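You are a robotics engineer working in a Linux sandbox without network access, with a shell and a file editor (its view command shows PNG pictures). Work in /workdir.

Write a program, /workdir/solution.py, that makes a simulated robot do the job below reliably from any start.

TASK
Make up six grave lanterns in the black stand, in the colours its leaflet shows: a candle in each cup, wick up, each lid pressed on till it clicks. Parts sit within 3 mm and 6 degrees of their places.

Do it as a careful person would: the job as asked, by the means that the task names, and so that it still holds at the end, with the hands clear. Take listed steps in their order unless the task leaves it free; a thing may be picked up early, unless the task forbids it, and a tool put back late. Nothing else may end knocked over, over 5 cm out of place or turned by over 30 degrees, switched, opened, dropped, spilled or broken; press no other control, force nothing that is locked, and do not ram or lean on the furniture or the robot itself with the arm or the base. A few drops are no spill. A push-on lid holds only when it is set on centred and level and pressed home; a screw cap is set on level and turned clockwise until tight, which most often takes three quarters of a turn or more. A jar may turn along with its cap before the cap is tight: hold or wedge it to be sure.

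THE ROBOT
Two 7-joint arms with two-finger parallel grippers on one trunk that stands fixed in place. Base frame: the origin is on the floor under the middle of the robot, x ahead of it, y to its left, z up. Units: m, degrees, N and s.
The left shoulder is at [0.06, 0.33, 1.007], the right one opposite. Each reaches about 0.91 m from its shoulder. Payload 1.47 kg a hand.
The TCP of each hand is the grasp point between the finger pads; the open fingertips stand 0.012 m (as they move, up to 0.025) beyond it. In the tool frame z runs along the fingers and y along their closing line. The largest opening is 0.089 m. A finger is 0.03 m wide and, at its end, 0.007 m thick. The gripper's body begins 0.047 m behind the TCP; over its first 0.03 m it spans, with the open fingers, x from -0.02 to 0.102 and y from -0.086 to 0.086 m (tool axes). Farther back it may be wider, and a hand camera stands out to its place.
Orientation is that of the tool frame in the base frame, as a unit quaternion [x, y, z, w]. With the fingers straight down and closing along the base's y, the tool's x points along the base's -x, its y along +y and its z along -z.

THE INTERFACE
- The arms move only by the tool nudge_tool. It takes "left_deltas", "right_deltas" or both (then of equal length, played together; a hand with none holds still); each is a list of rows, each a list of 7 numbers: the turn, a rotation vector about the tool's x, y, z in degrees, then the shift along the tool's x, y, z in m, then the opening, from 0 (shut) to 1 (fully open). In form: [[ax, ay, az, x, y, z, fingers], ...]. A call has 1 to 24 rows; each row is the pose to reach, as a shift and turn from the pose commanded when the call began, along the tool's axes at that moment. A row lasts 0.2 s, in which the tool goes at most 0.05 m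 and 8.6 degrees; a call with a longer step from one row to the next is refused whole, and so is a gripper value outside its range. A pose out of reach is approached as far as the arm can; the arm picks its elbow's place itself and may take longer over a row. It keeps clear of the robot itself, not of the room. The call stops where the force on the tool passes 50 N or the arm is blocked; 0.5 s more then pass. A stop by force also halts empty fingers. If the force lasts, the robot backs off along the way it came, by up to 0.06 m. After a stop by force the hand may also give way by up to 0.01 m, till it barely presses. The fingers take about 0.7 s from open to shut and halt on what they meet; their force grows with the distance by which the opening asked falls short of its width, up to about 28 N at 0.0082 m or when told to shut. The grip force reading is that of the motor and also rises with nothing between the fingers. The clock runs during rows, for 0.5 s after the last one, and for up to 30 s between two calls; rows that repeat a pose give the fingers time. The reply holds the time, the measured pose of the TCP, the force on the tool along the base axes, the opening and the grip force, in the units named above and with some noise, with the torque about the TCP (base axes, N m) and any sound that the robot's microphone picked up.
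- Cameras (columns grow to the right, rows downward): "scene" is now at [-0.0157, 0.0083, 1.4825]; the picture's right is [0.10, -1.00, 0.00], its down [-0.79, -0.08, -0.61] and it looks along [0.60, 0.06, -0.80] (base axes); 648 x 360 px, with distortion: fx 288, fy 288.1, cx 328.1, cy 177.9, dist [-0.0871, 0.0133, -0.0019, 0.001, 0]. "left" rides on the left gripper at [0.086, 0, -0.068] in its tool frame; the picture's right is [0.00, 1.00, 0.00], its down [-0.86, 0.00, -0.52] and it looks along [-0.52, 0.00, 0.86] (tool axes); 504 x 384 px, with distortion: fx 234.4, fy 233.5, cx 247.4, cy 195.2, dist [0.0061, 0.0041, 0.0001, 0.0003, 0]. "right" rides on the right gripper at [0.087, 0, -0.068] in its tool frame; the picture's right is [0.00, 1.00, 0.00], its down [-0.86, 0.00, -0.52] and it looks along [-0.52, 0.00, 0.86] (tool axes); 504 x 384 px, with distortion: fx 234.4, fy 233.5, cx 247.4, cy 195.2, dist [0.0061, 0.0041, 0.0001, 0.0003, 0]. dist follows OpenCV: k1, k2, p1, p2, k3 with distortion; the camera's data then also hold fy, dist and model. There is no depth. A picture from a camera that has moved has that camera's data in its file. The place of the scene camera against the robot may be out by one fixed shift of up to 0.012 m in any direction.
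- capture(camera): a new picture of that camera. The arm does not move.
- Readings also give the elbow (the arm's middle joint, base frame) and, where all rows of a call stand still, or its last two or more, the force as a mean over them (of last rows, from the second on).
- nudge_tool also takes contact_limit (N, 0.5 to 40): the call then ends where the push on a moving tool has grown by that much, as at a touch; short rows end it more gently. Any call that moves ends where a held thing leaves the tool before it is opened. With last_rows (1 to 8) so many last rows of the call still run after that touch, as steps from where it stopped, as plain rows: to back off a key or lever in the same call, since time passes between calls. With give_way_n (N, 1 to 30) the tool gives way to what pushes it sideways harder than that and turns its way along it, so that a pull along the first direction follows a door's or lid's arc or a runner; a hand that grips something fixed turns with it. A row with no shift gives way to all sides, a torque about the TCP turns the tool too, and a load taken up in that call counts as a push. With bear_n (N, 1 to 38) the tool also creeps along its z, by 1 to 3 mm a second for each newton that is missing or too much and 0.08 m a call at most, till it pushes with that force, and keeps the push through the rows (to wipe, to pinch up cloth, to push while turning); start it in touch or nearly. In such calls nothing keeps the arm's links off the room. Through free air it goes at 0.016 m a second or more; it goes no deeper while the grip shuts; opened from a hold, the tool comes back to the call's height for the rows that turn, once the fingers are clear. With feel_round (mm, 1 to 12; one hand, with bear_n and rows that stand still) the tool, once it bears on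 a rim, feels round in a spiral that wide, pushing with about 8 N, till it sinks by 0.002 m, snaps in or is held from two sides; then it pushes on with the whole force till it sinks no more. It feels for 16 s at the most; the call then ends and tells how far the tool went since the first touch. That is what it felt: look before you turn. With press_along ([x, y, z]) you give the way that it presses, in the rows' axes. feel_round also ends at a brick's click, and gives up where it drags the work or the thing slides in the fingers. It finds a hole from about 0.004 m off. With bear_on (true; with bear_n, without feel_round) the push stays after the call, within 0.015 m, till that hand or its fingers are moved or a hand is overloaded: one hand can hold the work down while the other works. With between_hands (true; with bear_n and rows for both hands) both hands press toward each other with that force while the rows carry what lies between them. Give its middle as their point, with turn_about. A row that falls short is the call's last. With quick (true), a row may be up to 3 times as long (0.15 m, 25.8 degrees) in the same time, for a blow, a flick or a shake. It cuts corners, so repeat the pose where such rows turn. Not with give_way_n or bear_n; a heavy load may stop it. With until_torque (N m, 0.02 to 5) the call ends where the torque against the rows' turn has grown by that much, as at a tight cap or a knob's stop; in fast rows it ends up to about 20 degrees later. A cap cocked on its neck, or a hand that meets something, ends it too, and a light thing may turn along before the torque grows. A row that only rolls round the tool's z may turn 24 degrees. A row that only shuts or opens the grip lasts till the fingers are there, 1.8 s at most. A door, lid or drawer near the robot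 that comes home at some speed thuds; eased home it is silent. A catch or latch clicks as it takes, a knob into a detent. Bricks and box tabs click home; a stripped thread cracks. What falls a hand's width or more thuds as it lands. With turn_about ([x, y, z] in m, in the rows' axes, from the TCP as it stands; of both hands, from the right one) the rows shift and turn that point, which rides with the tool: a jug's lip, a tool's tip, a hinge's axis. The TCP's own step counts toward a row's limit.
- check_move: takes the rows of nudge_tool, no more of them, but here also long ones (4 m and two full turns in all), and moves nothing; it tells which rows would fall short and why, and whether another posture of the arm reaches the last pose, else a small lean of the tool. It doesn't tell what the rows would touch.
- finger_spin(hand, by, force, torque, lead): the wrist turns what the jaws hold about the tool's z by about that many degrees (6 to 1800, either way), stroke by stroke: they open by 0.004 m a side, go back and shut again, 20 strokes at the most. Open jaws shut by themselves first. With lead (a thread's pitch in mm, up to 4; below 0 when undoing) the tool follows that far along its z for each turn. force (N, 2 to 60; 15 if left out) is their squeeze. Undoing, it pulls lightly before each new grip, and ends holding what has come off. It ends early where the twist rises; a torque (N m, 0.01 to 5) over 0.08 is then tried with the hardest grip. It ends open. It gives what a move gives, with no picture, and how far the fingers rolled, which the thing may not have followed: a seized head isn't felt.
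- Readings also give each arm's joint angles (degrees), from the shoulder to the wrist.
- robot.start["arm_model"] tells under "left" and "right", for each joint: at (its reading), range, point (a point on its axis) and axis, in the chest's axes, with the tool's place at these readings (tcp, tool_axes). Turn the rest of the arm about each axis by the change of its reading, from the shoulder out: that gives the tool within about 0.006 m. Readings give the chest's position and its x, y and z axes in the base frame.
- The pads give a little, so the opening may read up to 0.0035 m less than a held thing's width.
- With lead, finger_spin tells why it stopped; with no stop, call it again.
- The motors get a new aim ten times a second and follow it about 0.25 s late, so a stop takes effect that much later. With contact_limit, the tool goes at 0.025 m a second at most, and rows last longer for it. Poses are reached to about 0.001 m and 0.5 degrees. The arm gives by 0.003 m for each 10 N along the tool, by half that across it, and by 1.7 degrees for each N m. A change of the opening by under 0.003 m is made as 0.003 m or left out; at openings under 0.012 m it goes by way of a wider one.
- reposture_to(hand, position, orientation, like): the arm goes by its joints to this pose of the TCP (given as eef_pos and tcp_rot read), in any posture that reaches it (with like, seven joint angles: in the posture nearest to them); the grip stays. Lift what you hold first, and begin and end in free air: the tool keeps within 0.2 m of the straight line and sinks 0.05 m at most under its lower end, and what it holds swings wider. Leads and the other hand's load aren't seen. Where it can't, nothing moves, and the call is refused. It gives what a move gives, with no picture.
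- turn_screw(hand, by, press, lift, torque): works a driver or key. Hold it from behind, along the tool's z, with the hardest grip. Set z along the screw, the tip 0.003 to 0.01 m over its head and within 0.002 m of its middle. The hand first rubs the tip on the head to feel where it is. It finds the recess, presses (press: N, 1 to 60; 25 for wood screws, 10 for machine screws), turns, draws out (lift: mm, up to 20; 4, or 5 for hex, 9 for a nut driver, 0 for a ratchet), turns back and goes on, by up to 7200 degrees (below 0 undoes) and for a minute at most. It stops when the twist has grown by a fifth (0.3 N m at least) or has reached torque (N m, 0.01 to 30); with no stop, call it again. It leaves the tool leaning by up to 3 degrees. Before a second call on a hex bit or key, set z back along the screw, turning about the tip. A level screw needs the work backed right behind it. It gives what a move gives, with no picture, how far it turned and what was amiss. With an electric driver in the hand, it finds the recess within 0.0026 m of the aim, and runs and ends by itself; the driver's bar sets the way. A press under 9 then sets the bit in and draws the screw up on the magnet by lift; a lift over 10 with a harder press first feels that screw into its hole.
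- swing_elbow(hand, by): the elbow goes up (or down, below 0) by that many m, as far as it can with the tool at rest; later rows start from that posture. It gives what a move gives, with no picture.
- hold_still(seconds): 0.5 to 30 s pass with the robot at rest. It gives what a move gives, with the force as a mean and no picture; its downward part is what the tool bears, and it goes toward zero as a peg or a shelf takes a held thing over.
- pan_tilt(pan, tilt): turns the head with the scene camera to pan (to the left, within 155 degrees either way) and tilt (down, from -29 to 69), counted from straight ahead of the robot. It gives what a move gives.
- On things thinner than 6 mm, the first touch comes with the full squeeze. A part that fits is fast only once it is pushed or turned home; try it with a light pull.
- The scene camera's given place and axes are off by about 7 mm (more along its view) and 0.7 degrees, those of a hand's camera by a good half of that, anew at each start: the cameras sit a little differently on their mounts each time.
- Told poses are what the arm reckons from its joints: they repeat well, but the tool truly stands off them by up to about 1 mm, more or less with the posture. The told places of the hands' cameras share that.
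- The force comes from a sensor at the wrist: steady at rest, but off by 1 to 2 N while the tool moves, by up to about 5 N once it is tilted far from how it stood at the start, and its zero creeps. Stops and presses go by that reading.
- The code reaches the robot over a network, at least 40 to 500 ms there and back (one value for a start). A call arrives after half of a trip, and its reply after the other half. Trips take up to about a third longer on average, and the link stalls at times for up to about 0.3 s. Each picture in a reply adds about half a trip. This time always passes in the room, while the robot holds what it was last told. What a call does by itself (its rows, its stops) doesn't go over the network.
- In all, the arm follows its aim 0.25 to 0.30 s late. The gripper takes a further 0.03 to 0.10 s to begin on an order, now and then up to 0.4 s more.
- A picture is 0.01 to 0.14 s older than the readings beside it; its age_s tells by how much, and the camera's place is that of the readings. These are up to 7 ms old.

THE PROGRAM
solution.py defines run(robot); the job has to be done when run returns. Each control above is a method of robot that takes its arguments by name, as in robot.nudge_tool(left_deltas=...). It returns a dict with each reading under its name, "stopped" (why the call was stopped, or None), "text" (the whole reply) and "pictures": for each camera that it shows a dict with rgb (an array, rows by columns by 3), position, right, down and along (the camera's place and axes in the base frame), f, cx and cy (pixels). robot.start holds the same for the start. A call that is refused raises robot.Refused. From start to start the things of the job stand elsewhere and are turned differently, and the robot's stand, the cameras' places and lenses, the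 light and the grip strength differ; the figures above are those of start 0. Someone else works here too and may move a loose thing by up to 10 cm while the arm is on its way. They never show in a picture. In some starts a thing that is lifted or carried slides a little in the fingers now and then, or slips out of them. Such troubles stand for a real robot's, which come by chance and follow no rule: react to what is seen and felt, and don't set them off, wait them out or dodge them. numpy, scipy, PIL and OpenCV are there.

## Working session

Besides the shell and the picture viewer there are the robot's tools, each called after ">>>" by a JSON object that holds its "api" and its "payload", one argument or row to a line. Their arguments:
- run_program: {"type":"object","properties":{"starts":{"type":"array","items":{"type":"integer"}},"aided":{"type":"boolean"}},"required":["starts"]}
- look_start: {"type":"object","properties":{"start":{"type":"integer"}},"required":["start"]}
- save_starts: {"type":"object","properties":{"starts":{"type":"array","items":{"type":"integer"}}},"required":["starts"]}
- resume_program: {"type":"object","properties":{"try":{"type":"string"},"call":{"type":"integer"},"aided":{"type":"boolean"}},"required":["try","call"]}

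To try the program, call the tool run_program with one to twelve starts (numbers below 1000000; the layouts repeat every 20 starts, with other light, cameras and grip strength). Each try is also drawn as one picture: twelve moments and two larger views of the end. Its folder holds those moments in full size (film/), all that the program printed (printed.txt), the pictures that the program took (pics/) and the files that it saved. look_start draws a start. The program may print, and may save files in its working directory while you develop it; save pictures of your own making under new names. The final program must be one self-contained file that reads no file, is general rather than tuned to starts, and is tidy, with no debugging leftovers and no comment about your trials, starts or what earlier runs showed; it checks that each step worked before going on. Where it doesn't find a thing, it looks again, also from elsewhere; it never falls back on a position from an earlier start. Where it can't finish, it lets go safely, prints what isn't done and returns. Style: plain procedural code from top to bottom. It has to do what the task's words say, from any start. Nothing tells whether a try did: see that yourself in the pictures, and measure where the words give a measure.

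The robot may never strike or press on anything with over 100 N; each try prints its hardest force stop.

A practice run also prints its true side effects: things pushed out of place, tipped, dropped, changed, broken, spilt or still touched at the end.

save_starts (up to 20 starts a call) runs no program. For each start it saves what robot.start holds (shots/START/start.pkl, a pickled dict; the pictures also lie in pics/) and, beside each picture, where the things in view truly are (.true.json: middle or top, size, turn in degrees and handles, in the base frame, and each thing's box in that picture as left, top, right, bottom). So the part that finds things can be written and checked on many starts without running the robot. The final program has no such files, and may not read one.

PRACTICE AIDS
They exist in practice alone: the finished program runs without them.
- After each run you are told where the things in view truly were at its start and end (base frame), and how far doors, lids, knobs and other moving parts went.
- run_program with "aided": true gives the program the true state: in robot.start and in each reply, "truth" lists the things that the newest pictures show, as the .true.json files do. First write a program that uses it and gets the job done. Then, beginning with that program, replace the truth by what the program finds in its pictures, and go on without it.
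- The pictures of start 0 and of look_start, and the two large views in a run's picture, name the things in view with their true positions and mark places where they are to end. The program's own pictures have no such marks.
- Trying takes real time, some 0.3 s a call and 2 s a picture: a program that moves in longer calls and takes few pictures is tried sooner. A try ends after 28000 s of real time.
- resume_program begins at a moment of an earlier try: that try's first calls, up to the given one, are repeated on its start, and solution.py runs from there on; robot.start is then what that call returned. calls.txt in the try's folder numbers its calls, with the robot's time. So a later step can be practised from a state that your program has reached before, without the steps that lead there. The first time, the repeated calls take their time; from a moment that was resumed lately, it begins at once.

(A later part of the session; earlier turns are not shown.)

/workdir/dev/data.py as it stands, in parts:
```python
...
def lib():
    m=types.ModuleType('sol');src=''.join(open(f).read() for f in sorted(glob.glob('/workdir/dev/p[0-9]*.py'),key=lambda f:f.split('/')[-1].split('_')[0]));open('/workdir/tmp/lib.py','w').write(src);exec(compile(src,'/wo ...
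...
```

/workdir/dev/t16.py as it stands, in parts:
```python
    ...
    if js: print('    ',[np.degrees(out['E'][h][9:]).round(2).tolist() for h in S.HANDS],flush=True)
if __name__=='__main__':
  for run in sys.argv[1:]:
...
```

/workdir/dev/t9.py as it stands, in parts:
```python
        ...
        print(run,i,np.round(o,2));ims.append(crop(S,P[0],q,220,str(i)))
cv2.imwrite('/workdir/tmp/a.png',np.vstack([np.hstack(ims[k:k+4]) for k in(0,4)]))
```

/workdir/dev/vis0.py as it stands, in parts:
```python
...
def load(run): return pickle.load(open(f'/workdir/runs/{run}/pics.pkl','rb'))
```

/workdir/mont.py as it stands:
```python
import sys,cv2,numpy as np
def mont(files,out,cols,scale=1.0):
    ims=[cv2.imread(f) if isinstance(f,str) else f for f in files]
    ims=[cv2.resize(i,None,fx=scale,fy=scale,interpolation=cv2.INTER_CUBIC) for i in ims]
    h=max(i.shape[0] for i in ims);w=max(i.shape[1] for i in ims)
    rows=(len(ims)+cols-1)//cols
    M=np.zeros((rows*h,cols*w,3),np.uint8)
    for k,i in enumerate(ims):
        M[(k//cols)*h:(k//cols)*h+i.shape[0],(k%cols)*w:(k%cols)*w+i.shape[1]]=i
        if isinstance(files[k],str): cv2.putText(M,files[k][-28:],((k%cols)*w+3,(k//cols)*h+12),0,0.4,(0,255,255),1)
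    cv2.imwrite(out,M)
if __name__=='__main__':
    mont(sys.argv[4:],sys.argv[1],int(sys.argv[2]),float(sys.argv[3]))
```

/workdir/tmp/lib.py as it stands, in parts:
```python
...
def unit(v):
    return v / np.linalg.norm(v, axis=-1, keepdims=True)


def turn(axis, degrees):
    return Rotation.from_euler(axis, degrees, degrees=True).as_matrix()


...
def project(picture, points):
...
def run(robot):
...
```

>>> {"api": "run_program", "payload": {
  "starts": [210,211,212,213,214,215,216,217,218,219]
}}

```text
start 210: the program ran to its end; ended at 1001 s after 638 calls; force stops 0; side effects: none; picture: runs/036_start210/film.png
truly, at the start (base frame, m): lantern stand middle [0.661, 0.049, 0.761], turned -91.0 degrees; red lantern cup middle [0.533, 0.329, 0.767], turned -105.0 degrees; wax candle middle [0.728, 0.342, 0.768], turned -135.0 degrees; blue lantern cup middle [0.555, 0.238, 0.767], turned -128.0 degrees; wax candle middle [0.515, 0.16, 0.768], turned 0.0 degrees; red lantern cup middle [0.694, 0.257, 0.767], turned 108.0 degrees; wax candle middle [0.732, -0.135, 0.768], turned -88.0 degrees; yellow lantern cup middle [0.49, 0.081, 0.767], turned 119.0 degrees; wax candle middle [0.616, -0.236, 0.768], turned 125.0 degrees; red lantern cup middle [0.631, 0.401, 0.767], turned -78.0 degrees; wax candle middle [0.492, 0.428, 0.768], turned 140.0 degrees; yellow lantern cup middle [0.812, 0.44, 0.767], turned -171.0 degrees; wax candle middle [0.672, -0.153, 0.768], turned -92.0 degrees; lantern lid middle [0.501, -0.045, 0.746], turned -15.0 degrees; lantern lid middle [0.53, -0.228, 0.746], turned -155.0 degrees; lantern lid middle [0.52, -0.127, 0.746], turned -91.0 degrees
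truly, at the end (base frame, m): lantern stand middle [0.661, 0.049, 0.761], turned -91.0 degrees; red lantern cup middle [0.621, 0.05, 0.789], turned -152.0 degrees; blue lantern cup middle [0.701, 0.049, 0.813], turned -125.0 degrees; red lantern cup middle [0.702, 0.128, 0.813], turned 17.0 degrees; yellow lantern cup middle [0.62, -0.031, 0.789], turned 104.0 degrees; red lantern cup middle [0.7, -0.032, 0.813], turned -95.0 degrees; yellow lantern cup middle [0.621, 0.129, 0.789], turned 139.0 degrees; lantern lid middle [0.621, 0.129, 0.83], turned -14.0 degrees; lantern lid middle [0.702, 0.128, 0.854], turned -162.0 degrees; lantern lid middle [0.7, -0.032, 0.854], turned -76.0 degrees; lantern lid middle [0.621, 0.05, 0.83], turned 116.0 degrees; lantern lid middle [0.62, -0.031, 0.83], turned 94.0 degrees; lantern lid middle [0.701, 0.049, 0.854], turned -30.0 degrees; press spindle middle [0.551, 0.506, 0.781], turned -88.0 degrees; pressing block middle [0.46, 0.543, 0.763], turned -88.0 degrees; pressing plate middle [0.47, 0.648, 0.754], turned -88.0 degrees
All six lanterns are made up, and each lid clicked.

start 211: the program ran to its end; ended at 1060 s after 631 calls; force stops 0; side effects: none; picture: runs/036_start211/film.png
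truly, at the start (base frame, m): lantern stand middle [0.655, -0.01, 0.77], turned -83.0 degrees; red lantern cup middle [0.717, 0.276, 0.776], turned 138.0 degrees; wax candle middle [0.48, 0.325, 0.777], turned -141.0 degrees; blue lantern cup middle [0.58, 0.17, 0.776], turned -91.0 degrees; wax candle middle [0.502, 0.25, 0.777], turned -31.0 degrees; red lantern cup middle [0.576, 0.359, 0.776], turned -138.0 degrees; wax candle middle [0.727, -0.23, 0.777], turned -95.0 degrees; yellow lantern cup middle [0.599, 0.273, 0.776], turned -92.0 degrees; wax candle middle [0.735, -0.307, 0.777], turned 95.0 degrees; red lantern cup middle [0.507, -0.038, 0.776], turned -62.0 degrees; wax candle middle [0.459, 0.043, 0.777], turned 167.0 degrees; yellow lantern cup middle [0.496, 0.122, 0.776], turned -66.0 degrees; wax candle middle [0.475, -0.111, 0.777], turned 84.0 degrees; lantern lid middle [0.466, -0.184, 0.755], turned -102.0 degrees; lantern lid middle [0.489, -0.298, 0.755], turned -166.0 degrees; lantern lid middle [0.587, -0.202, 0.755], turned 88.0 degrees
truly, at the end (base frame, m): lantern stand middle [0.655, -0.01, 0.77], turned -83.0 degrees; red lantern cup middle [0.706, -0.084, 0.822], turned 59.0 degrees; blue lantern cup middle [0.696, -0.005, 0.822], turned -67.0 degrees; wax candle middle [0.696, -0.005, 0.827], turned -12.0 degrees; red lantern cup middle [0.616, -0.015, 0.798], turned 135.0 degrees; yellow lantern cup middle [0.606, 0.065, 0.798], turned -122.0 degrees; red lantern cup middle [0.686, 0.074, 0.822], turned -65.0 degrees; yellow lantern cup middle [0.626, -0.094, 0.798], turned -80.0 degrees; lantern lid middle [0.686, 0.074, 0.864], turned -121.0 degrees; lantern lid middle [0.606, 0.065, 0.84], turned -124.0 degrees;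 lantern lid middle [0.706, -0.084, 0.864], turned 16.0 degrees; lantern lid middle [0.616, -0.015, 0.84], turned -77.0 degrees; lantern lid middle [0.626, -0.094, 0.84], turned -20.0 degrees; lantern lid middle [0.696, -0.005, 0.864], turned -41.0 degrees; pressing plate middle [0.495, 0.589, 0.763], turned -89.0 degrees; pressing block middle [0.483, 0.484, 0.772], turned -89.0 degrees
All six lanterns are made up, and each lid clicked.

start 212: the program ran to its end; ended at 1012 s after 630 calls; force stops 0; side effects: none; picture: runs/036_start212/film.png
truly, at the start (base frame, m): lantern stand middle [0.642, 0.093, 0.772], turned -87.0 degrees; red lantern cup middle [0.82, 0.452, 0.778], turned -174.0 degrees; wax candle middle [0.742, 0.361, 0.779], turned 152.0 degrees; blue lantern cup middle [0.438, 0.425, 0.778], turned 131.0 degrees; wax candle middle [0.596, 0.37, 0.779], turned 175.0 degrees; red lantern cup middle [0.439, 0.23, 0.778], turned -75.0 degrees; wax candle middle [0.861, -0.161, 0.779], turned 162.0 degrees; yellow lantern cup middle [0.528, 0.404, 0.778], turned 105.0 degrees; wax candle middle [0.763, -0.161, 0.779], turned -50.0 degrees; red lantern cup middle [0.61, 0.295, 0.778], turned -76.0 degrees; wax candle middle [0.523, 0.274, 0.779], turned 100.0 degrees; yellow lantern cup middle [0.611, 0.475, 0.778], turned 166.0 degrees; wax candle middle [0.431, 0.05, 0.779], turned -22.0 degrees; lantern lid middle [0.465, -0.056, 0.757], turned -128.0 degrees; lantern lid middle [0.435, -0.185, 0.757], turned -156.0 degrees; lantern lid middle [0.559, -0.103, 0.757], turned -85.0 degrees
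truly, at the end (base frame, m): lantern stand middle [0.643, 0.093, 0.772], turned -87.0 degrees; red lantern cup middle [0.688, 0.015, 0.824], turned 120.0 degrees; blue lantern cup middle [0.683, 0.095, 0.824], turned 126.0 degrees; red lantern cup middle [0.603, 0.091, 0.8], turned -93.0 degrees; yellow lantern cup middle [0.608, 0.011, 0.8], turned 76.0 degrees; red lantern cup middle [0.678, 0.175, 0.824], turned -145.0 degrees; yellow lantern cup middle [0.598, 0.17, 0.8], turned 163.0 degrees; lantern lid middle [0.678, 0.175, 0.865], turned -149.0 degrees; lantern lid middle [0.683, 0.095, 0.865], turned -163.0 degrees; lantern lid middle [0.688, 0.015, 0.865], turned -112.0 degrees; lantern lid middle [0.598, 0.17, 0.841], turned -92.0 degrees; lantern lid middle [0.603, 0.091, 0.841], turned -76.0 degrees; lantern lid middle [0.608, 0.011, 0.841], turned 48.0 degrees; press spindle middle [0.55, 0.542, 0.792], turned -90.0 degrees; pressing block middle [0.46, 0.582, 0.774], turned -90.0 degrees; pressing plate middle [0.472, 0.687, 0.765], turned -90.0 degrees
All six lanterns are made up, and each lid clicked.

start 213: the program ran to its end; ended at 1006 s after 682 calls; force stops 0; side effects: none; picture: runs/036_start213/film.png
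truly, at the start (base frame, m): lantern stand middle [0.629, 0.1, 0.767], turned -85.0 degrees; red lantern cup middle [0.464, 0.361, 0.773], turned -96.0 degrees; wax candle middle [0.675, 0.412, 0.774], turned -17.0 degrees; blue lantern cup middle [0.481, 0.144, 0.773], turned 50.0 degrees; wax candle middle [0.768, 0.407, 0.774], turned -73.0 degrees; red lantern cup middle [0.473, 0.254, 0.773], turned 47.0 degrees; wax candle middle [0.722, -0.129, 0.774], turned 175.0 degrees; yellow lantern cup middle [0.579, 0.445, 0.773], turned -167.0 degrees; wax candle middle [0.552, -0.133, 0.774], turned 55.0 degrees; red lantern cup middle [0.676, 0.291, 0.773], turned -116.0 degrees; wax candle middle [0.583, 0.346, 0.774], turned 58.0 degrees; yellow lantern cup middle [0.479, 0.47, 0.773], turned 113.0 degrees; wax candle middle [0.561, -0.206, 0.774], turned 127.0 degrees; lantern lid middle [0.479, 0.001, 0.752], turned 152.0 degrees; lantern lid middle [0.632, -0.207, 0.752], turned 95.0 degrees; lantern lid middle [0.468, -0.207, 0.752], turned -28.0 degrees
truly, at the end (base frame, m): lantern stand middle [0.629, 0.1, 0.767], turned -85.0 degrees; red lantern cup middle [0.676, 0.025, 0.819], turned -157.0 degrees; blue lantern cup middle [0.67, 0.104, 0.819], turned 77.0 degrees; red lantern cup middle [0.663, 0.183, 0.819], turned -16.0 degrees; yellow lantern cup middle [0.583, 0.176, 0.795], turned 165.0 degrees; red lantern cup middle [0.59, 0.097, 0.795], turned -176.0 degrees; yellow lantern cup middle [0.596, 0.018, 0.795], turned 105.0 degrees; lantern lid middle [0.676, 0.025, 0.86], turned 135.0 degrees; lantern lid middle [0.59, 0.097, 0.836], turned 132.0 degrees; lantern lid middle [0.583, 0.176, 0.836], turned -11.0 degrees; lantern lid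 middle [0.596, 0.018, 0.836], turned 121.0 degrees; lantern lid middle [0.663, 0.183, 0.86], turned 120.0 degrees; lantern lid middle [0.67, 0.104, 0.86], turned 56.0 degrees; press spindle middle [0.572, 0.537, 0.787], turned -89.0 degrees; pressing block middle [0.482, 0.576, 0.769], turned -89.0 degrees; pressing plate middle [0.493, 0.682, 0.76], turned -89.0 degrees
All six lanterns are made up, and each lid clicked.

start 214: the program ran to its end; ended at 963 s after 654 calls; force stops 0; side effects: none; picture: runs/036_start214/film.png
truly, at the start (base frame, m): lantern stand middle [0.634, -0.072, 0.766], turned -89.0 degrees; red lantern cup middle [0.466, 0.297, 0.772], turned 173.0 degrees; wax candle middle [0.815, 0.215, 0.773], turned 93.0 degrees; blue lantern cup middle [0.492, -0.05, 0.772], turned 32.0 degrees; wax candle middle [0.733, 0.232, 0.773], turned -95.0 degrees; red lantern cup middle [0.6, 0.109, 0.772], turned 150.0 degrees; wax candle middle [0.719, -0.394, 0.773], turned 85.0 degrees; yellow lantern cup middle [0.51, 0.184, 0.772], turned -100.0 degrees; wax candle middle [0.616, -0.264, 0.773], turned -87.0 degrees; red lantern cup middle [0.686, 0.142, 0.772], turned -10.0 degrees; wax candle middle [0.48, 0.042, 0.773], turned -102.0 degrees; yellow lantern cup middle [0.623, 0.225, 0.772], turned -108.0 degrees; wax candle middle [0.449, -0.13, 0.773], turned 20.0 degrees; lantern lid middle [0.429, -0.213, 0.751], turned -75.0 degrees; lantern lid middle [0.425, -0.383, 0.751], turned -3.0 degrees; lantern lid middle [0.537, -0.298, 0.751], turned 83.0 degrees
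truly, at the end (base frame, m): lantern stand middle [0.634, -0.072, 0.766], turned -89.0 degrees; red lantern cup middle [0.673, 0.009, 0.818], turned -177.0 degrees; blue lantern cup middle [0.674, -0.072, 0.818], turned 109.0 degrees; wax candle middle [0.674, -0.073, 0.823], turned -119.0 degrees; red lantern cup middle [0.594, -0.072, 0.794], turned 128.0 degrees; yellow lantern cup middle [0.596, -0.152, 0.794], turned -130.0 degrees; red lantern cup middle [0.676, -0.151, 0.818], turned 28.0 degrees; yellow lantern cup middle [0.593, 0.008, 0.794], turned -109.0 degrees; lantern lid middle [0.594, -0.072, 0.835], turned -57.0 degrees; lantern lid middle [0.596, -0.152, 0.835], turned 44.0 degrees; lantern lid middle [0.593, 0.008, 0.835], turned 122.0 degrees; lantern lid middle [0.673, 0.009, 0.859], turned -22.0 degrees; lantern lid middle [0.674, -0.072, 0.859], turned 37.0 degrees; lantern lid middle [0.676, -0.151, 0.859], turned -136.0 degrees; star nut middle [0.533, 0.527, 0.747], turned -89.0 degrees; pressing plate middle [0.443, 0.51, 0.759], turned -89.0 degrees
All six lanterns are made up, and each lid clicked.

start 215: the program ran to its end; ended at 1213 s after 651 calls; force stops 0; side effects: none; picture: runs/036_start215/film.png
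truly, at the start (base frame, m): lantern stand middle [0.619, -0.016, 0.766], turned -85.0 degrees; red lantern cup middle [0.454, 0.399, 0.772], turned 52.0 degrees; wax candle middle [0.843, 0.261, 0.773], turned -152.0 degrees; blue lantern cup middle [0.522, 0.251, 0.772], turned 72.0 degrees; wax candle middle [0.607, 0.25, 0.773], turned -69.0 degrees; red lantern cup middle [0.47, 0.127, 0.772], turned -75.0 degrees; wax candle middle [0.736, -0.296, 0.773], turned 82.0 degrees; yellow lantern cup middle [0.596, 0.33, 0.772], turned -70.0 degrees; wax candle middle [0.657, -0.333, 0.773], turned 158.0 degrees; red lantern cup middle [0.638, 0.172, 0.772], turned -86.0 degrees; wax candle middle [0.406, -0.09, 0.773], turned 13.0 degrees; yellow lantern cup middle [0.755, 0.281, 0.772], turned 12.0 degrees; wax candle middle [0.518, -0.189, 0.773], turned 138.0 degrees; lantern lid middle [0.47, -0.011, 0.751], turned -40.0 degrees; lantern lid middle [0.38, -0.284, 0.751], turned -179.0 degrees; lantern lid middle [0.404, -0.161, 0.751], turned 175.0 degrees
truly, at the end (base frame, m): lantern stand middle [0.619, -0.016, 0.766], turned -85.0 degrees; red lantern cup middle [0.579, -0.019, 0.794], turned -2.0 degrees; blue lantern cup middle [0.659, -0.012, 0.818], turned 78.0 degrees; red lantern cup middle [0.652, 0.067, 0.818], turned -68.0 degrees; yellow lantern cup middle [0.586, -0.099, 0.794], turned -91.0 degrees; red lantern cup middle [0.666, -0.092, 0.818], turned -96.0 degrees; yellow lantern cup middle [0.572, 0.061, 0.794], turned 9.0 degrees; lantern lid middle [0.652, 0.067, 0.859], turned -76.0 degrees; lantern lid middle [0.586, -0.099, 0.835], turned -156.0 degrees; lantern lid middle [0.579, -0.019, 0.835], turned -163.0 degrees; lantern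 lid middle [0.666, -0.092, 0.859], turned 144.0 degrees; lantern lid middle [0.659, -0.012, 0.859], turned 8.0 degrees; lantern lid middle [0.572, 0.061, 0.835], turned 149.0 degrees; pressing plate middle [0.5, 0.585, 0.759], turned -94.0 degrees; pressing block middle [0.48, 0.481, 0.768], turned -94.0 degrees; press spindle middle [0.567, 0.435, 0.785], turned -94.0 degrees
All six lanterns are made up, and each lid clicked.

start 216: the program ran to its end; ended at 933 s after 620 calls; force stops 0; side effects: none; picture: runs/036_start216/film.png
truly, at the start (base frame, m): lantern stand middle [0.564, 0.009, 0.774], turned -84.0 degrees; red lantern cup middle [0.421, 0.348, 0.78], turned 13.0 degrees; wax candle middle [0.76, 0.37, 0.781], turned 61.0 degrees; blue lantern cup middle [0.523, 0.193, 0.78], turned 95.0 degrees; wax candle middle [0.669, 0.254, 0.781], turned -59.0 degrees; red lantern cup middle [0.416, 0.206, 0.78], turned 110.0 degrees; wax candle middle [0.699, -0.274, 0.781], turned 180.0 degrees; yellow lantern cup middle [0.576, 0.416, 0.78], turned -98.0 degrees; wax candle middle [0.514, -0.286, 0.781], turned 77.0 degrees; red lantern cup middle [0.594, 0.202, 0.78], turned -86.0 degrees; wax candle middle [0.51, 0.288, 0.781], turned 103.0 degrees; yellow lantern cup middle [0.668, 0.34, 0.78], turned -107.0 degrees; wax candle middle [0.414, -0.03, 0.781], turned 100.0 degrees; lantern lid middle [0.534, -0.197, 0.759], turned -39.0 degrees; lantern lid middle [0.409, -0.159, 0.759], turned 45.0 degrees; lantern lid middle [0.389, 0.056, 0.759], turned -133.0 degrees
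truly, at the end (base frame, m): lantern stand middle [0.564, 0.009, 0.774], turned -84.0 degrees; red lantern cup middle [0.612, -0.067, 0.826], turned -56.0 degrees; blue lantern cup middle [0.604, 0.013, 0.826], turned 118.0 degrees; red lantern cup middle [0.597, 0.092, 0.826], turned 92.0 degrees; yellow lantern cup middle [0.532, -0.075, 0.802], turned -116.0 degrees; red lantern cup middle [0.525, 0.005, 0.802], turned -86.0 degrees; yellow lantern cup middle [0.516, 0.085, 0.802], turned -106.0 degrees; lantern lid middle [0.604, 0.013, 0.867], turned -2.0 degrees; lantern lid middle [0.532, -0.075, 0.843], turned 59.0 degrees; lantern lid middle [0.516, 0.085, 0.843], turned -141.0 degrees; lantern lid middle [0.597, 0.092, 0.867], turned 150.0 degrees; lantern lid middle [0.612, -0.067, 0.867], turned 85.0 degrees; lantern lid middle [0.525, 0.005, 0.843], turned -42.0 degrees; press spindle middle [0.513, 0.481, 0.793], turned -88.0 degrees; pressing block middle [0.421, 0.518, 0.776], turned -88.0 degrees; star nut middle [0.521, 0.641, 0.754], turned -88.0 degrees
All six lanterns are made up, and each lid clicked.

start 217: the program ran to its end; ended at 971 s after 621 calls; force stops 0; side effects: none; picture: runs/036_start217/film.png
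truly, at the start (base frame, m): lantern stand middle [0.65, 0.013, 0.765], turned -88.0 degrees; red lantern cup middle [0.447, 0.188, 0.771], turned -83.0 degrees; wax candle middle [0.541, 0.302, 0.772], turned 62.0 degrees; blue lantern cup middle [0.676, 0.388, 0.771], turned 76.0 degrees; wax candle middle [0.674, 0.291, 0.772], turned -113.0 degrees; red lantern cup middle [0.548, 0.206, 0.771], turned -77.0 degrees; wax candle middle [0.72, -0.145, 0.772], turned 21.0 degrees; yellow lantern cup middle [0.449, 0.327, 0.771], turned 87.0 degrees; wax candle middle [0.484, -0.253, 0.772], turned 86.0 degrees; red lantern cup middle [0.822, 0.322, 0.771], turned 32.0 degrees; wax candle middle [0.468, 0.073, 0.772], turned -18.0 degrees; yellow lantern cup middle [0.552, 0.386, 0.771], turned -50.0 degrees; wax candle middle [0.461, -0.101, 0.772], turned 90.0 degrees; lantern lid middle [0.467, -0.18, 0.75], turned 91.0 degrees; lantern lid middle [0.48, -0.027, 0.75], turned -83.0 degrees; lantern lid middle [0.54, -0.182, 0.75], turned -8.0 degrees
truly, at the end (base frame, m): lantern stand middle [0.65, 0.014, 0.765], turned -88.0 degrees; red lantern cup middle [0.687, 0.095, 0.817], turned -122.0 degrees; blue lantern cup middle [0.69, 0.015, 0.817], turned -27.0 degrees; red lantern cup middle [0.693, -0.065, 0.817], turned -155.0 degrees; yellow lantern cup middle [0.608, 0.092, 0.793], turned 47.0 degrees; red lantern cup middle [0.61, 0.012, 0.793], turned 83.0 degrees; yellow lantern cup middle [0.613, -0.067, 0.793], turned -132.0 degrees; lantern lid middle [0.613, -0.067, 0.834], turned 97.0 degrees; lantern lid middle [0.608, 0.092, 0.834], turned -66.0 degrees; lantern lid middle [0.687, 0.095, 0.858], turned 68.0 degrees; lantern lid middle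 [0.69, 0.015, 0.858], turned 23.0 degrees; lantern lid middle [0.693, -0.065, 0.858], turned -56.0 degrees; lantern lid middle [0.61, 0.012, 0.834], turned 41.0 degrees; press spindle middle [0.532, 0.466, 0.785], turned -86.0 degrees; pressing plate middle [0.444, 0.604, 0.758], turned -86.0 degrees; pressing block middle [0.439, 0.499, 0.767], turned -86.0 degrees
All six lanterns are made up, and each lid clicked.

start 218: the program ran to its end; ended at 1091 s after 635 calls; force stops 0; side effects: none; picture: runs/036_start218/film.png
truly, at the start (base frame, m): lantern stand middle [0.66, 0.074, 0.768], turned -87.0 degrees; red lantern cup middle [0.481, 0.313, 0.774], turned -26.0 degrees; wax candle middle [0.736, 0.38, 0.775], turned -131.0 degrees; blue lantern cup middle [0.584, 0.257, 0.774], turned -118.0 degrees; wax candle middle [0.662, 0.273, 0.775], turned 170.0 degrees; red lantern cup middle [0.489, 0.231, 0.774], turned 176.0 degrees; wax candle middle [0.901, -0.175, 0.775], turned -24.0 degrees; yellow lantern cup middle [0.615, 0.433, 0.774], turned -77.0 degrees; wax candle middle [0.769, -0.206, 0.775], turned 27.0 degrees; red lantern cup middle [0.516, 0.412, 0.774], turned -164.0 degrees; wax candle middle [0.537, 0.011, 0.775], turned -177.0 degrees; yellow lantern cup middle [0.64, 0.344, 0.774], turned -101.0 degrees; wax candle middle [0.479, 0.103, 0.775], turned 95.0 degrees; lantern lid middle [0.473, -0.086, 0.753], turned -128.0 degrees; lantern lid middle [0.433, -0.205, 0.753], turned -148.0 degrees; lantern lid middle [0.581, -0.117, 0.753], turned -75.0 degrees
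truly, at the end (base frame, m): lantern stand middle [0.66, 0.074, 0.768], turned -87.0 degrees; red lantern cup middle [0.697, 0.155, 0.82], turned 4.0 degrees; blue lantern cup middle [0.701, 0.075, 0.82], turned 137.0 degrees; red lantern cup middle [0.704, -0.004, 0.82], turned -170.0 degrees; yellow lantern cup middle [0.624, -0.007, 0.796], turned -90.0 degrees; red lantern cup middle [0.62, 0.071, 0.796], turned 141.0 degrees; yellow lantern cup middle [0.617, 0.152, 0.796], turned -151.0 degrees; lantern lid middle [0.617, 0.152, 0.837], turned -120.0 degrees; lantern lid middle [0.697, 0.155, 0.861], turned -29.0 degrees; lantern lid middle [0.62, 0.071, 0.837], turned -89.0 degrees; lantern lid middle [0.701, 0.075, 0.861], turned 173.0 degrees; lantern lid middle [0.624, -0.007, 0.837], turned -100.0 degrees; lantern lid middle [0.704, -0.004, 0.861], turned 6.0 degrees; press spindle middle [0.552, 0.513, 0.788], turned -88.0 degrees; pressing block middle [0.461, 0.549, 0.77], turned -88.0 degrees; pressing plate middle [0.47, 0.655, 0.761], turned -88.0 degrees
All six lanterns are made up, and each lid clicked.

start 219: the program ran to its end; ended at 947 s after 601 calls; force stops 0; side effects: none; picture: runs/036_start219/film.png
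truly, at the start (base frame, m): lantern stand middle [0.586, 0.048, 0.762], turned 89.0 degrees; red lantern cup middle [0.779, 0.403, 0.768], turned -95.0 degrees; wax candle middle [0.619, 0.433, 0.769], turned -4.0 degrees; blue lantern cup middle [0.571, 0.286, 0.768], turned -85.0 degrees; wax candle middle [0.642, 0.334, 0.769], turned -44.0 degrees; red lantern cup middle [0.451, 0.003, 0.768], turned 17.0 degrees; wax candle middle [0.722, 0.048, 0.769], turned 88.0 degrees; yellow lantern cup middle [0.521, 0.395, 0.768], turned -98.0 degrees; wax candle middle [0.89, -0.247, 0.769], turned 54.0 degrees; red lantern cup middle [0.715, 0.171, 0.768], turned -78.0 degrees; wax candle middle [0.492, 0.243, 0.769], turned 170.0 degrees; yellow lantern cup middle [0.435, 0.374, 0.768], turned 2.0 degrees; wax candle middle [0.463, 0.161, 0.769], turned -172.0 degrees; lantern lid middle [0.426, -0.123, 0.747], turned 5.0 degrees; lantern lid middle [0.449, -0.257, 0.747], turned 12.0 degrees; lantern lid middle [0.552, -0.153, 0.747], turned -43.0 degrees
truly, at the end (base frame, m): lantern stand middle [0.586, 0.048, 0.762], turned 89.0 degrees; red lantern cup middle [0.547, 0.129, 0.814], turned -123.0 degrees; blue lantern cup middle [0.546, 0.05, 0.814], turned -139.0 degrees; red lantern cup middle [0.545, -0.031, 0.814], turned 20.0 degrees; yellow lantern cup middle [0.627, 0.127, 0.79], turned -136.0 degrees; red lantern cup middle [0.626, 0.048, 0.79], turned -141.0 degrees; yellow lantern cup middle [0.625, -0.032, 0.79], turned -32.0 degrees; lantern lid middle [0.625, -0.032, 0.831], turned 13.0 degrees; lantern lid middle [0.627, 0.127, 0.831], turned 64.0 degrees; lantern lid middle [0.545, -0.031, 0.855], turned -25.0 degrees; lantern lid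 middle [0.547, 0.129, 0.855], turned 102.0 degrees; lantern lid middle [0.626, 0.048, 0.831], turned -83.0 degrees; lantern lid middle [0.546, 0.05, 0.855], turned -78.0 degrees; press spindle middle [0.567, 0.498, 0.781], turned -91.0 degrees; pressing block middle [0.477, 0.539, 0.764], turned -91.0 degrees; pressing plate middle [0.492, 0.644, 0.755], turned -91.0 degrees
All six lanterns are made up, and each lid clicked.
```

```bash
cd /workdir; ls runs/036_start210/pics | head -8; cat runs/036_start210/pics/$(ls runs/036_start210/pics | grep json | sed -n 10p) | head -c 600; echo; for r in runs/036_*; do echo $r $(grep -c capture $r/calls.txt) $(grep -c reposture $r/calls.txt); done
```

```text
000_left.json
000_left.png
000_right.json
000_right.png
000_scene.json
000_scene.png
009_left.json
009_left.png
{"position": [0.5892, -0.1306, 1.188], "right": [0.1885, -0.9821, 0.0001], "down": [-0.9743, -0.187, 0.1259], "along": [-0.1236, -0.0237, -0.992], "f": 234.4, "cx": 247.4, "cy": 195.2, "fy": 233.5, "dist": [0.0061, 0.0041, 0.0001, 0.0003, 0], "model": "radial", "age_s": 0.031}
runs/036_start210 93 12
runs/036_start211 93 10
runs/036_start212 93 11
runs/036_start213 96 9
runs/036_start214 97 13
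runs/036_start215 97 10
runs/036_start216 93 9
runs/036_start217 93 11
runs/036_start218 93 11
runs/036_start219 93 9
```

```bash
cd /workdir/dev; cat > t17.py <<'E'
# candle tops in each seat, from the pictures of final runs: t17.py RUN x y z yaw ...
from data import *
import json
S=lib()
def pics(run):
    out=[]
    for f in sorted(glob.glob(f'/workdir/runs/{run}/pics/*.png'),key=lambda f:int(f.split('/')[-1].split('_')[0])):
        if '000_' in f: continue
        p=json.load(open(f[:-3]+'json'));p.update(eye=np.array(p['position']),axes=np.array([p['right'],p['down'],p['along']]),bgr=cv2.imread(f),name=f.split('/')[-1][:-4]);out.append(p)
    return out
def tops(run,st,size=125):
    P=pics(run);row=[]
    for seat in S.SEATS:
        top=np.array([st[0],st[1],st[2]-.029])+S.turn('z',st[3])@seat+.068*S.UP;best=(-1,np.zeros((size,size,3),np.uint8))
        for p in P[42:]:
            u=S.project(p,top);d=(top-p['eye'])@p['axes'][2]
            if not(30<u[0]<474 and 30<u[1]<354 and d>.05): continue
            k=size/(.056*p['f']/d);im=cv2.warpAffine(p['bgr'],np.array([[k,0,size/2-k*u[0]],[0,k,size/2-k*u[1]]]),(size,size),flags=cv2.INTER_CUBIC)
            c=im[int(size*.33):int(size*.67),int(size*.33):int(size*.67)].astype(float);w=((c.min(2)>95)&(c.min(2)>.62*c.max(2))).mean()
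            sc=min(w,.85)-d*.5+.3*S.unit(p['eye']-top)[2]
            if sc>best[0]: best=(sc,im)
        row.append(best[1])
    row=np.hstack(row);cv2.putText(row,run[-3:],(2,14),0,.5,(255,255,0),2);return row
if __name__=='__main__':
    a=sys.argv[1:];rows=[tops(a[i],list(map(float,a[i+1:i+5]))) for i in range(0,len(a),5)]
    if len(rows)%2: rows.append(0*rows[0])
    h=len(rows)//2;cv2.imwrite('/workdir/tmp/a.png',np.hstack([np.vstack(rows[:h]),np.zeros((h*125,16,3),np.uint8),np.vstack(rows[h:])]))
E
rm -f ../tmp/*.png; ls ../runs/036_start210/pics/*.png | wc -l; R=036_start; python t17.py ${R}210 .661 .049 .761 -91 ${R}211 .655 -.01 .77 -83 ${R}212 .643 .093 .772 -87 ${R}213 .629 .1 .767 -85 ${R}214 .634 -.072 .766 -89 ${R}215 .619 -.016 .766 -85 ${R}216 .564 .009 .774 -84 ${R}217 .65 .014 .765 -88 ${R}218 .66 .074 .768 -87 ${R}219 .586 .048 .762 89
```

```text
96
```

View /workdir/tmp/a.png

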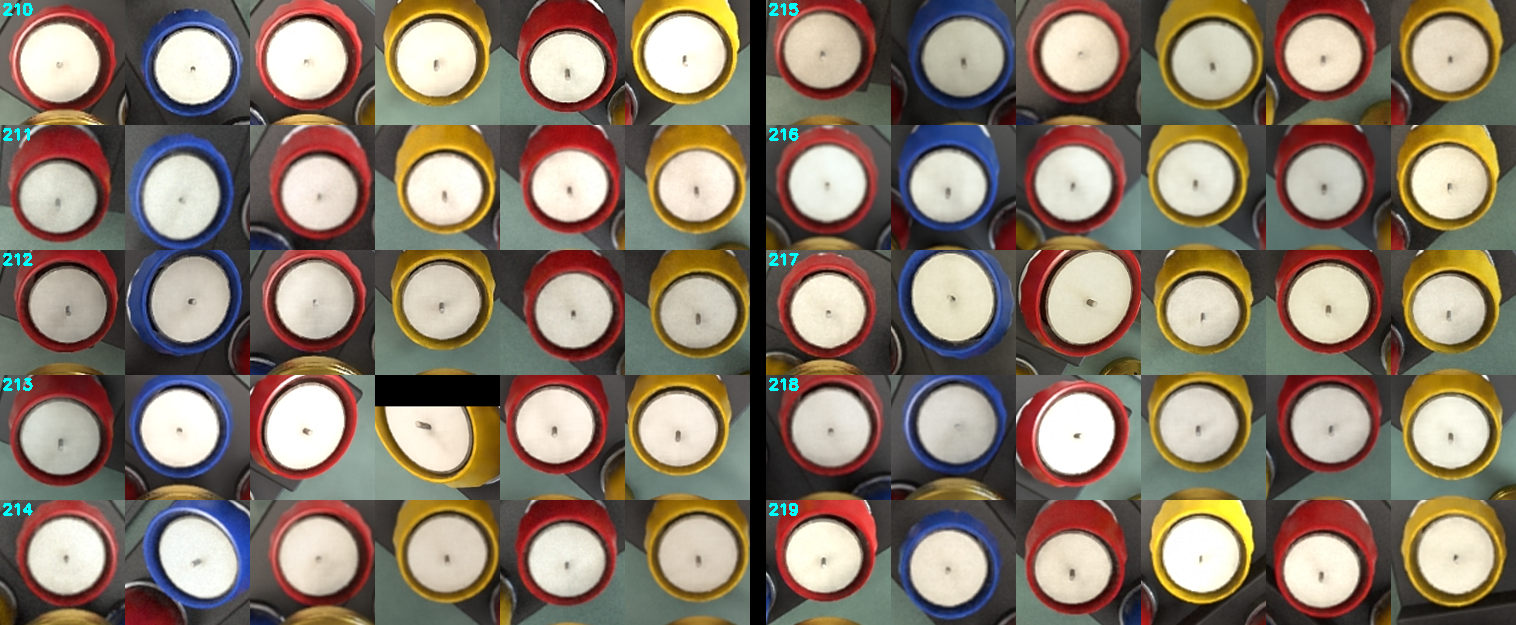

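```bash
cd /workdir/dev; cat > t18.py <<'E'
# pictures round the first break in the four-picture rhythm of a final run
from t17 import *
rows=[]
for run in sys.argv[1:]:
    P=pics(run);z=np.array([p['eye'][2] for p in P]);i=18;ev=[]
    def cyc(i): return i+3<len(P) and np.linalg.norm((P[i]['eye']-P[i+1]['eye'])[:2])<.012 and z[i]-z[i+1]>.05 and .025<np.linalg.norm((P[i+2]['eye']-P[i+3]['eye'])[:2])<.055
    while i<len(P)-3:
        if cyc(i): i+=4;continue
        j=i
        while i<len(P)-3 and not cyc(i): i+=1
        ev.append((j,i))
    print(run,len(P),ev)
    for j,i in ev:
        idx=list(range(j-1,i+1));idx=idx if len(idx)<=6 else idx[:5]+idx[-1:]
        t=[cv2.putText(cv2.resize(P[k]['bgr'],(262,200),interpolation=cv2.INTER_AREA),run[-3:]+' '+P[k]['name'],(2,14),0,.5,(255,255,0),1) for k in idx]
        rows.append(np.hstack(t+[0*t[0]]*(6-len(t))))
if rows: cv2.imwrite('/workdir/tmp/a.png',np.vstack(rows))
E
rm -f ../tmp/*.png; python t18.py 036_start21{0,1,2,3,4,5,6,7,8,9}
```

```text
036_start210 93 []
036_start211 93 []
036_start212 93 []
036_start213 96 [(86, 89)]
036_start214 97 [(22, 26)]
036_start215 97 [(82, 86)]
036_start216 93 []
036_start217 93 []
036_start218 93 []
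036_start219 93 []
```

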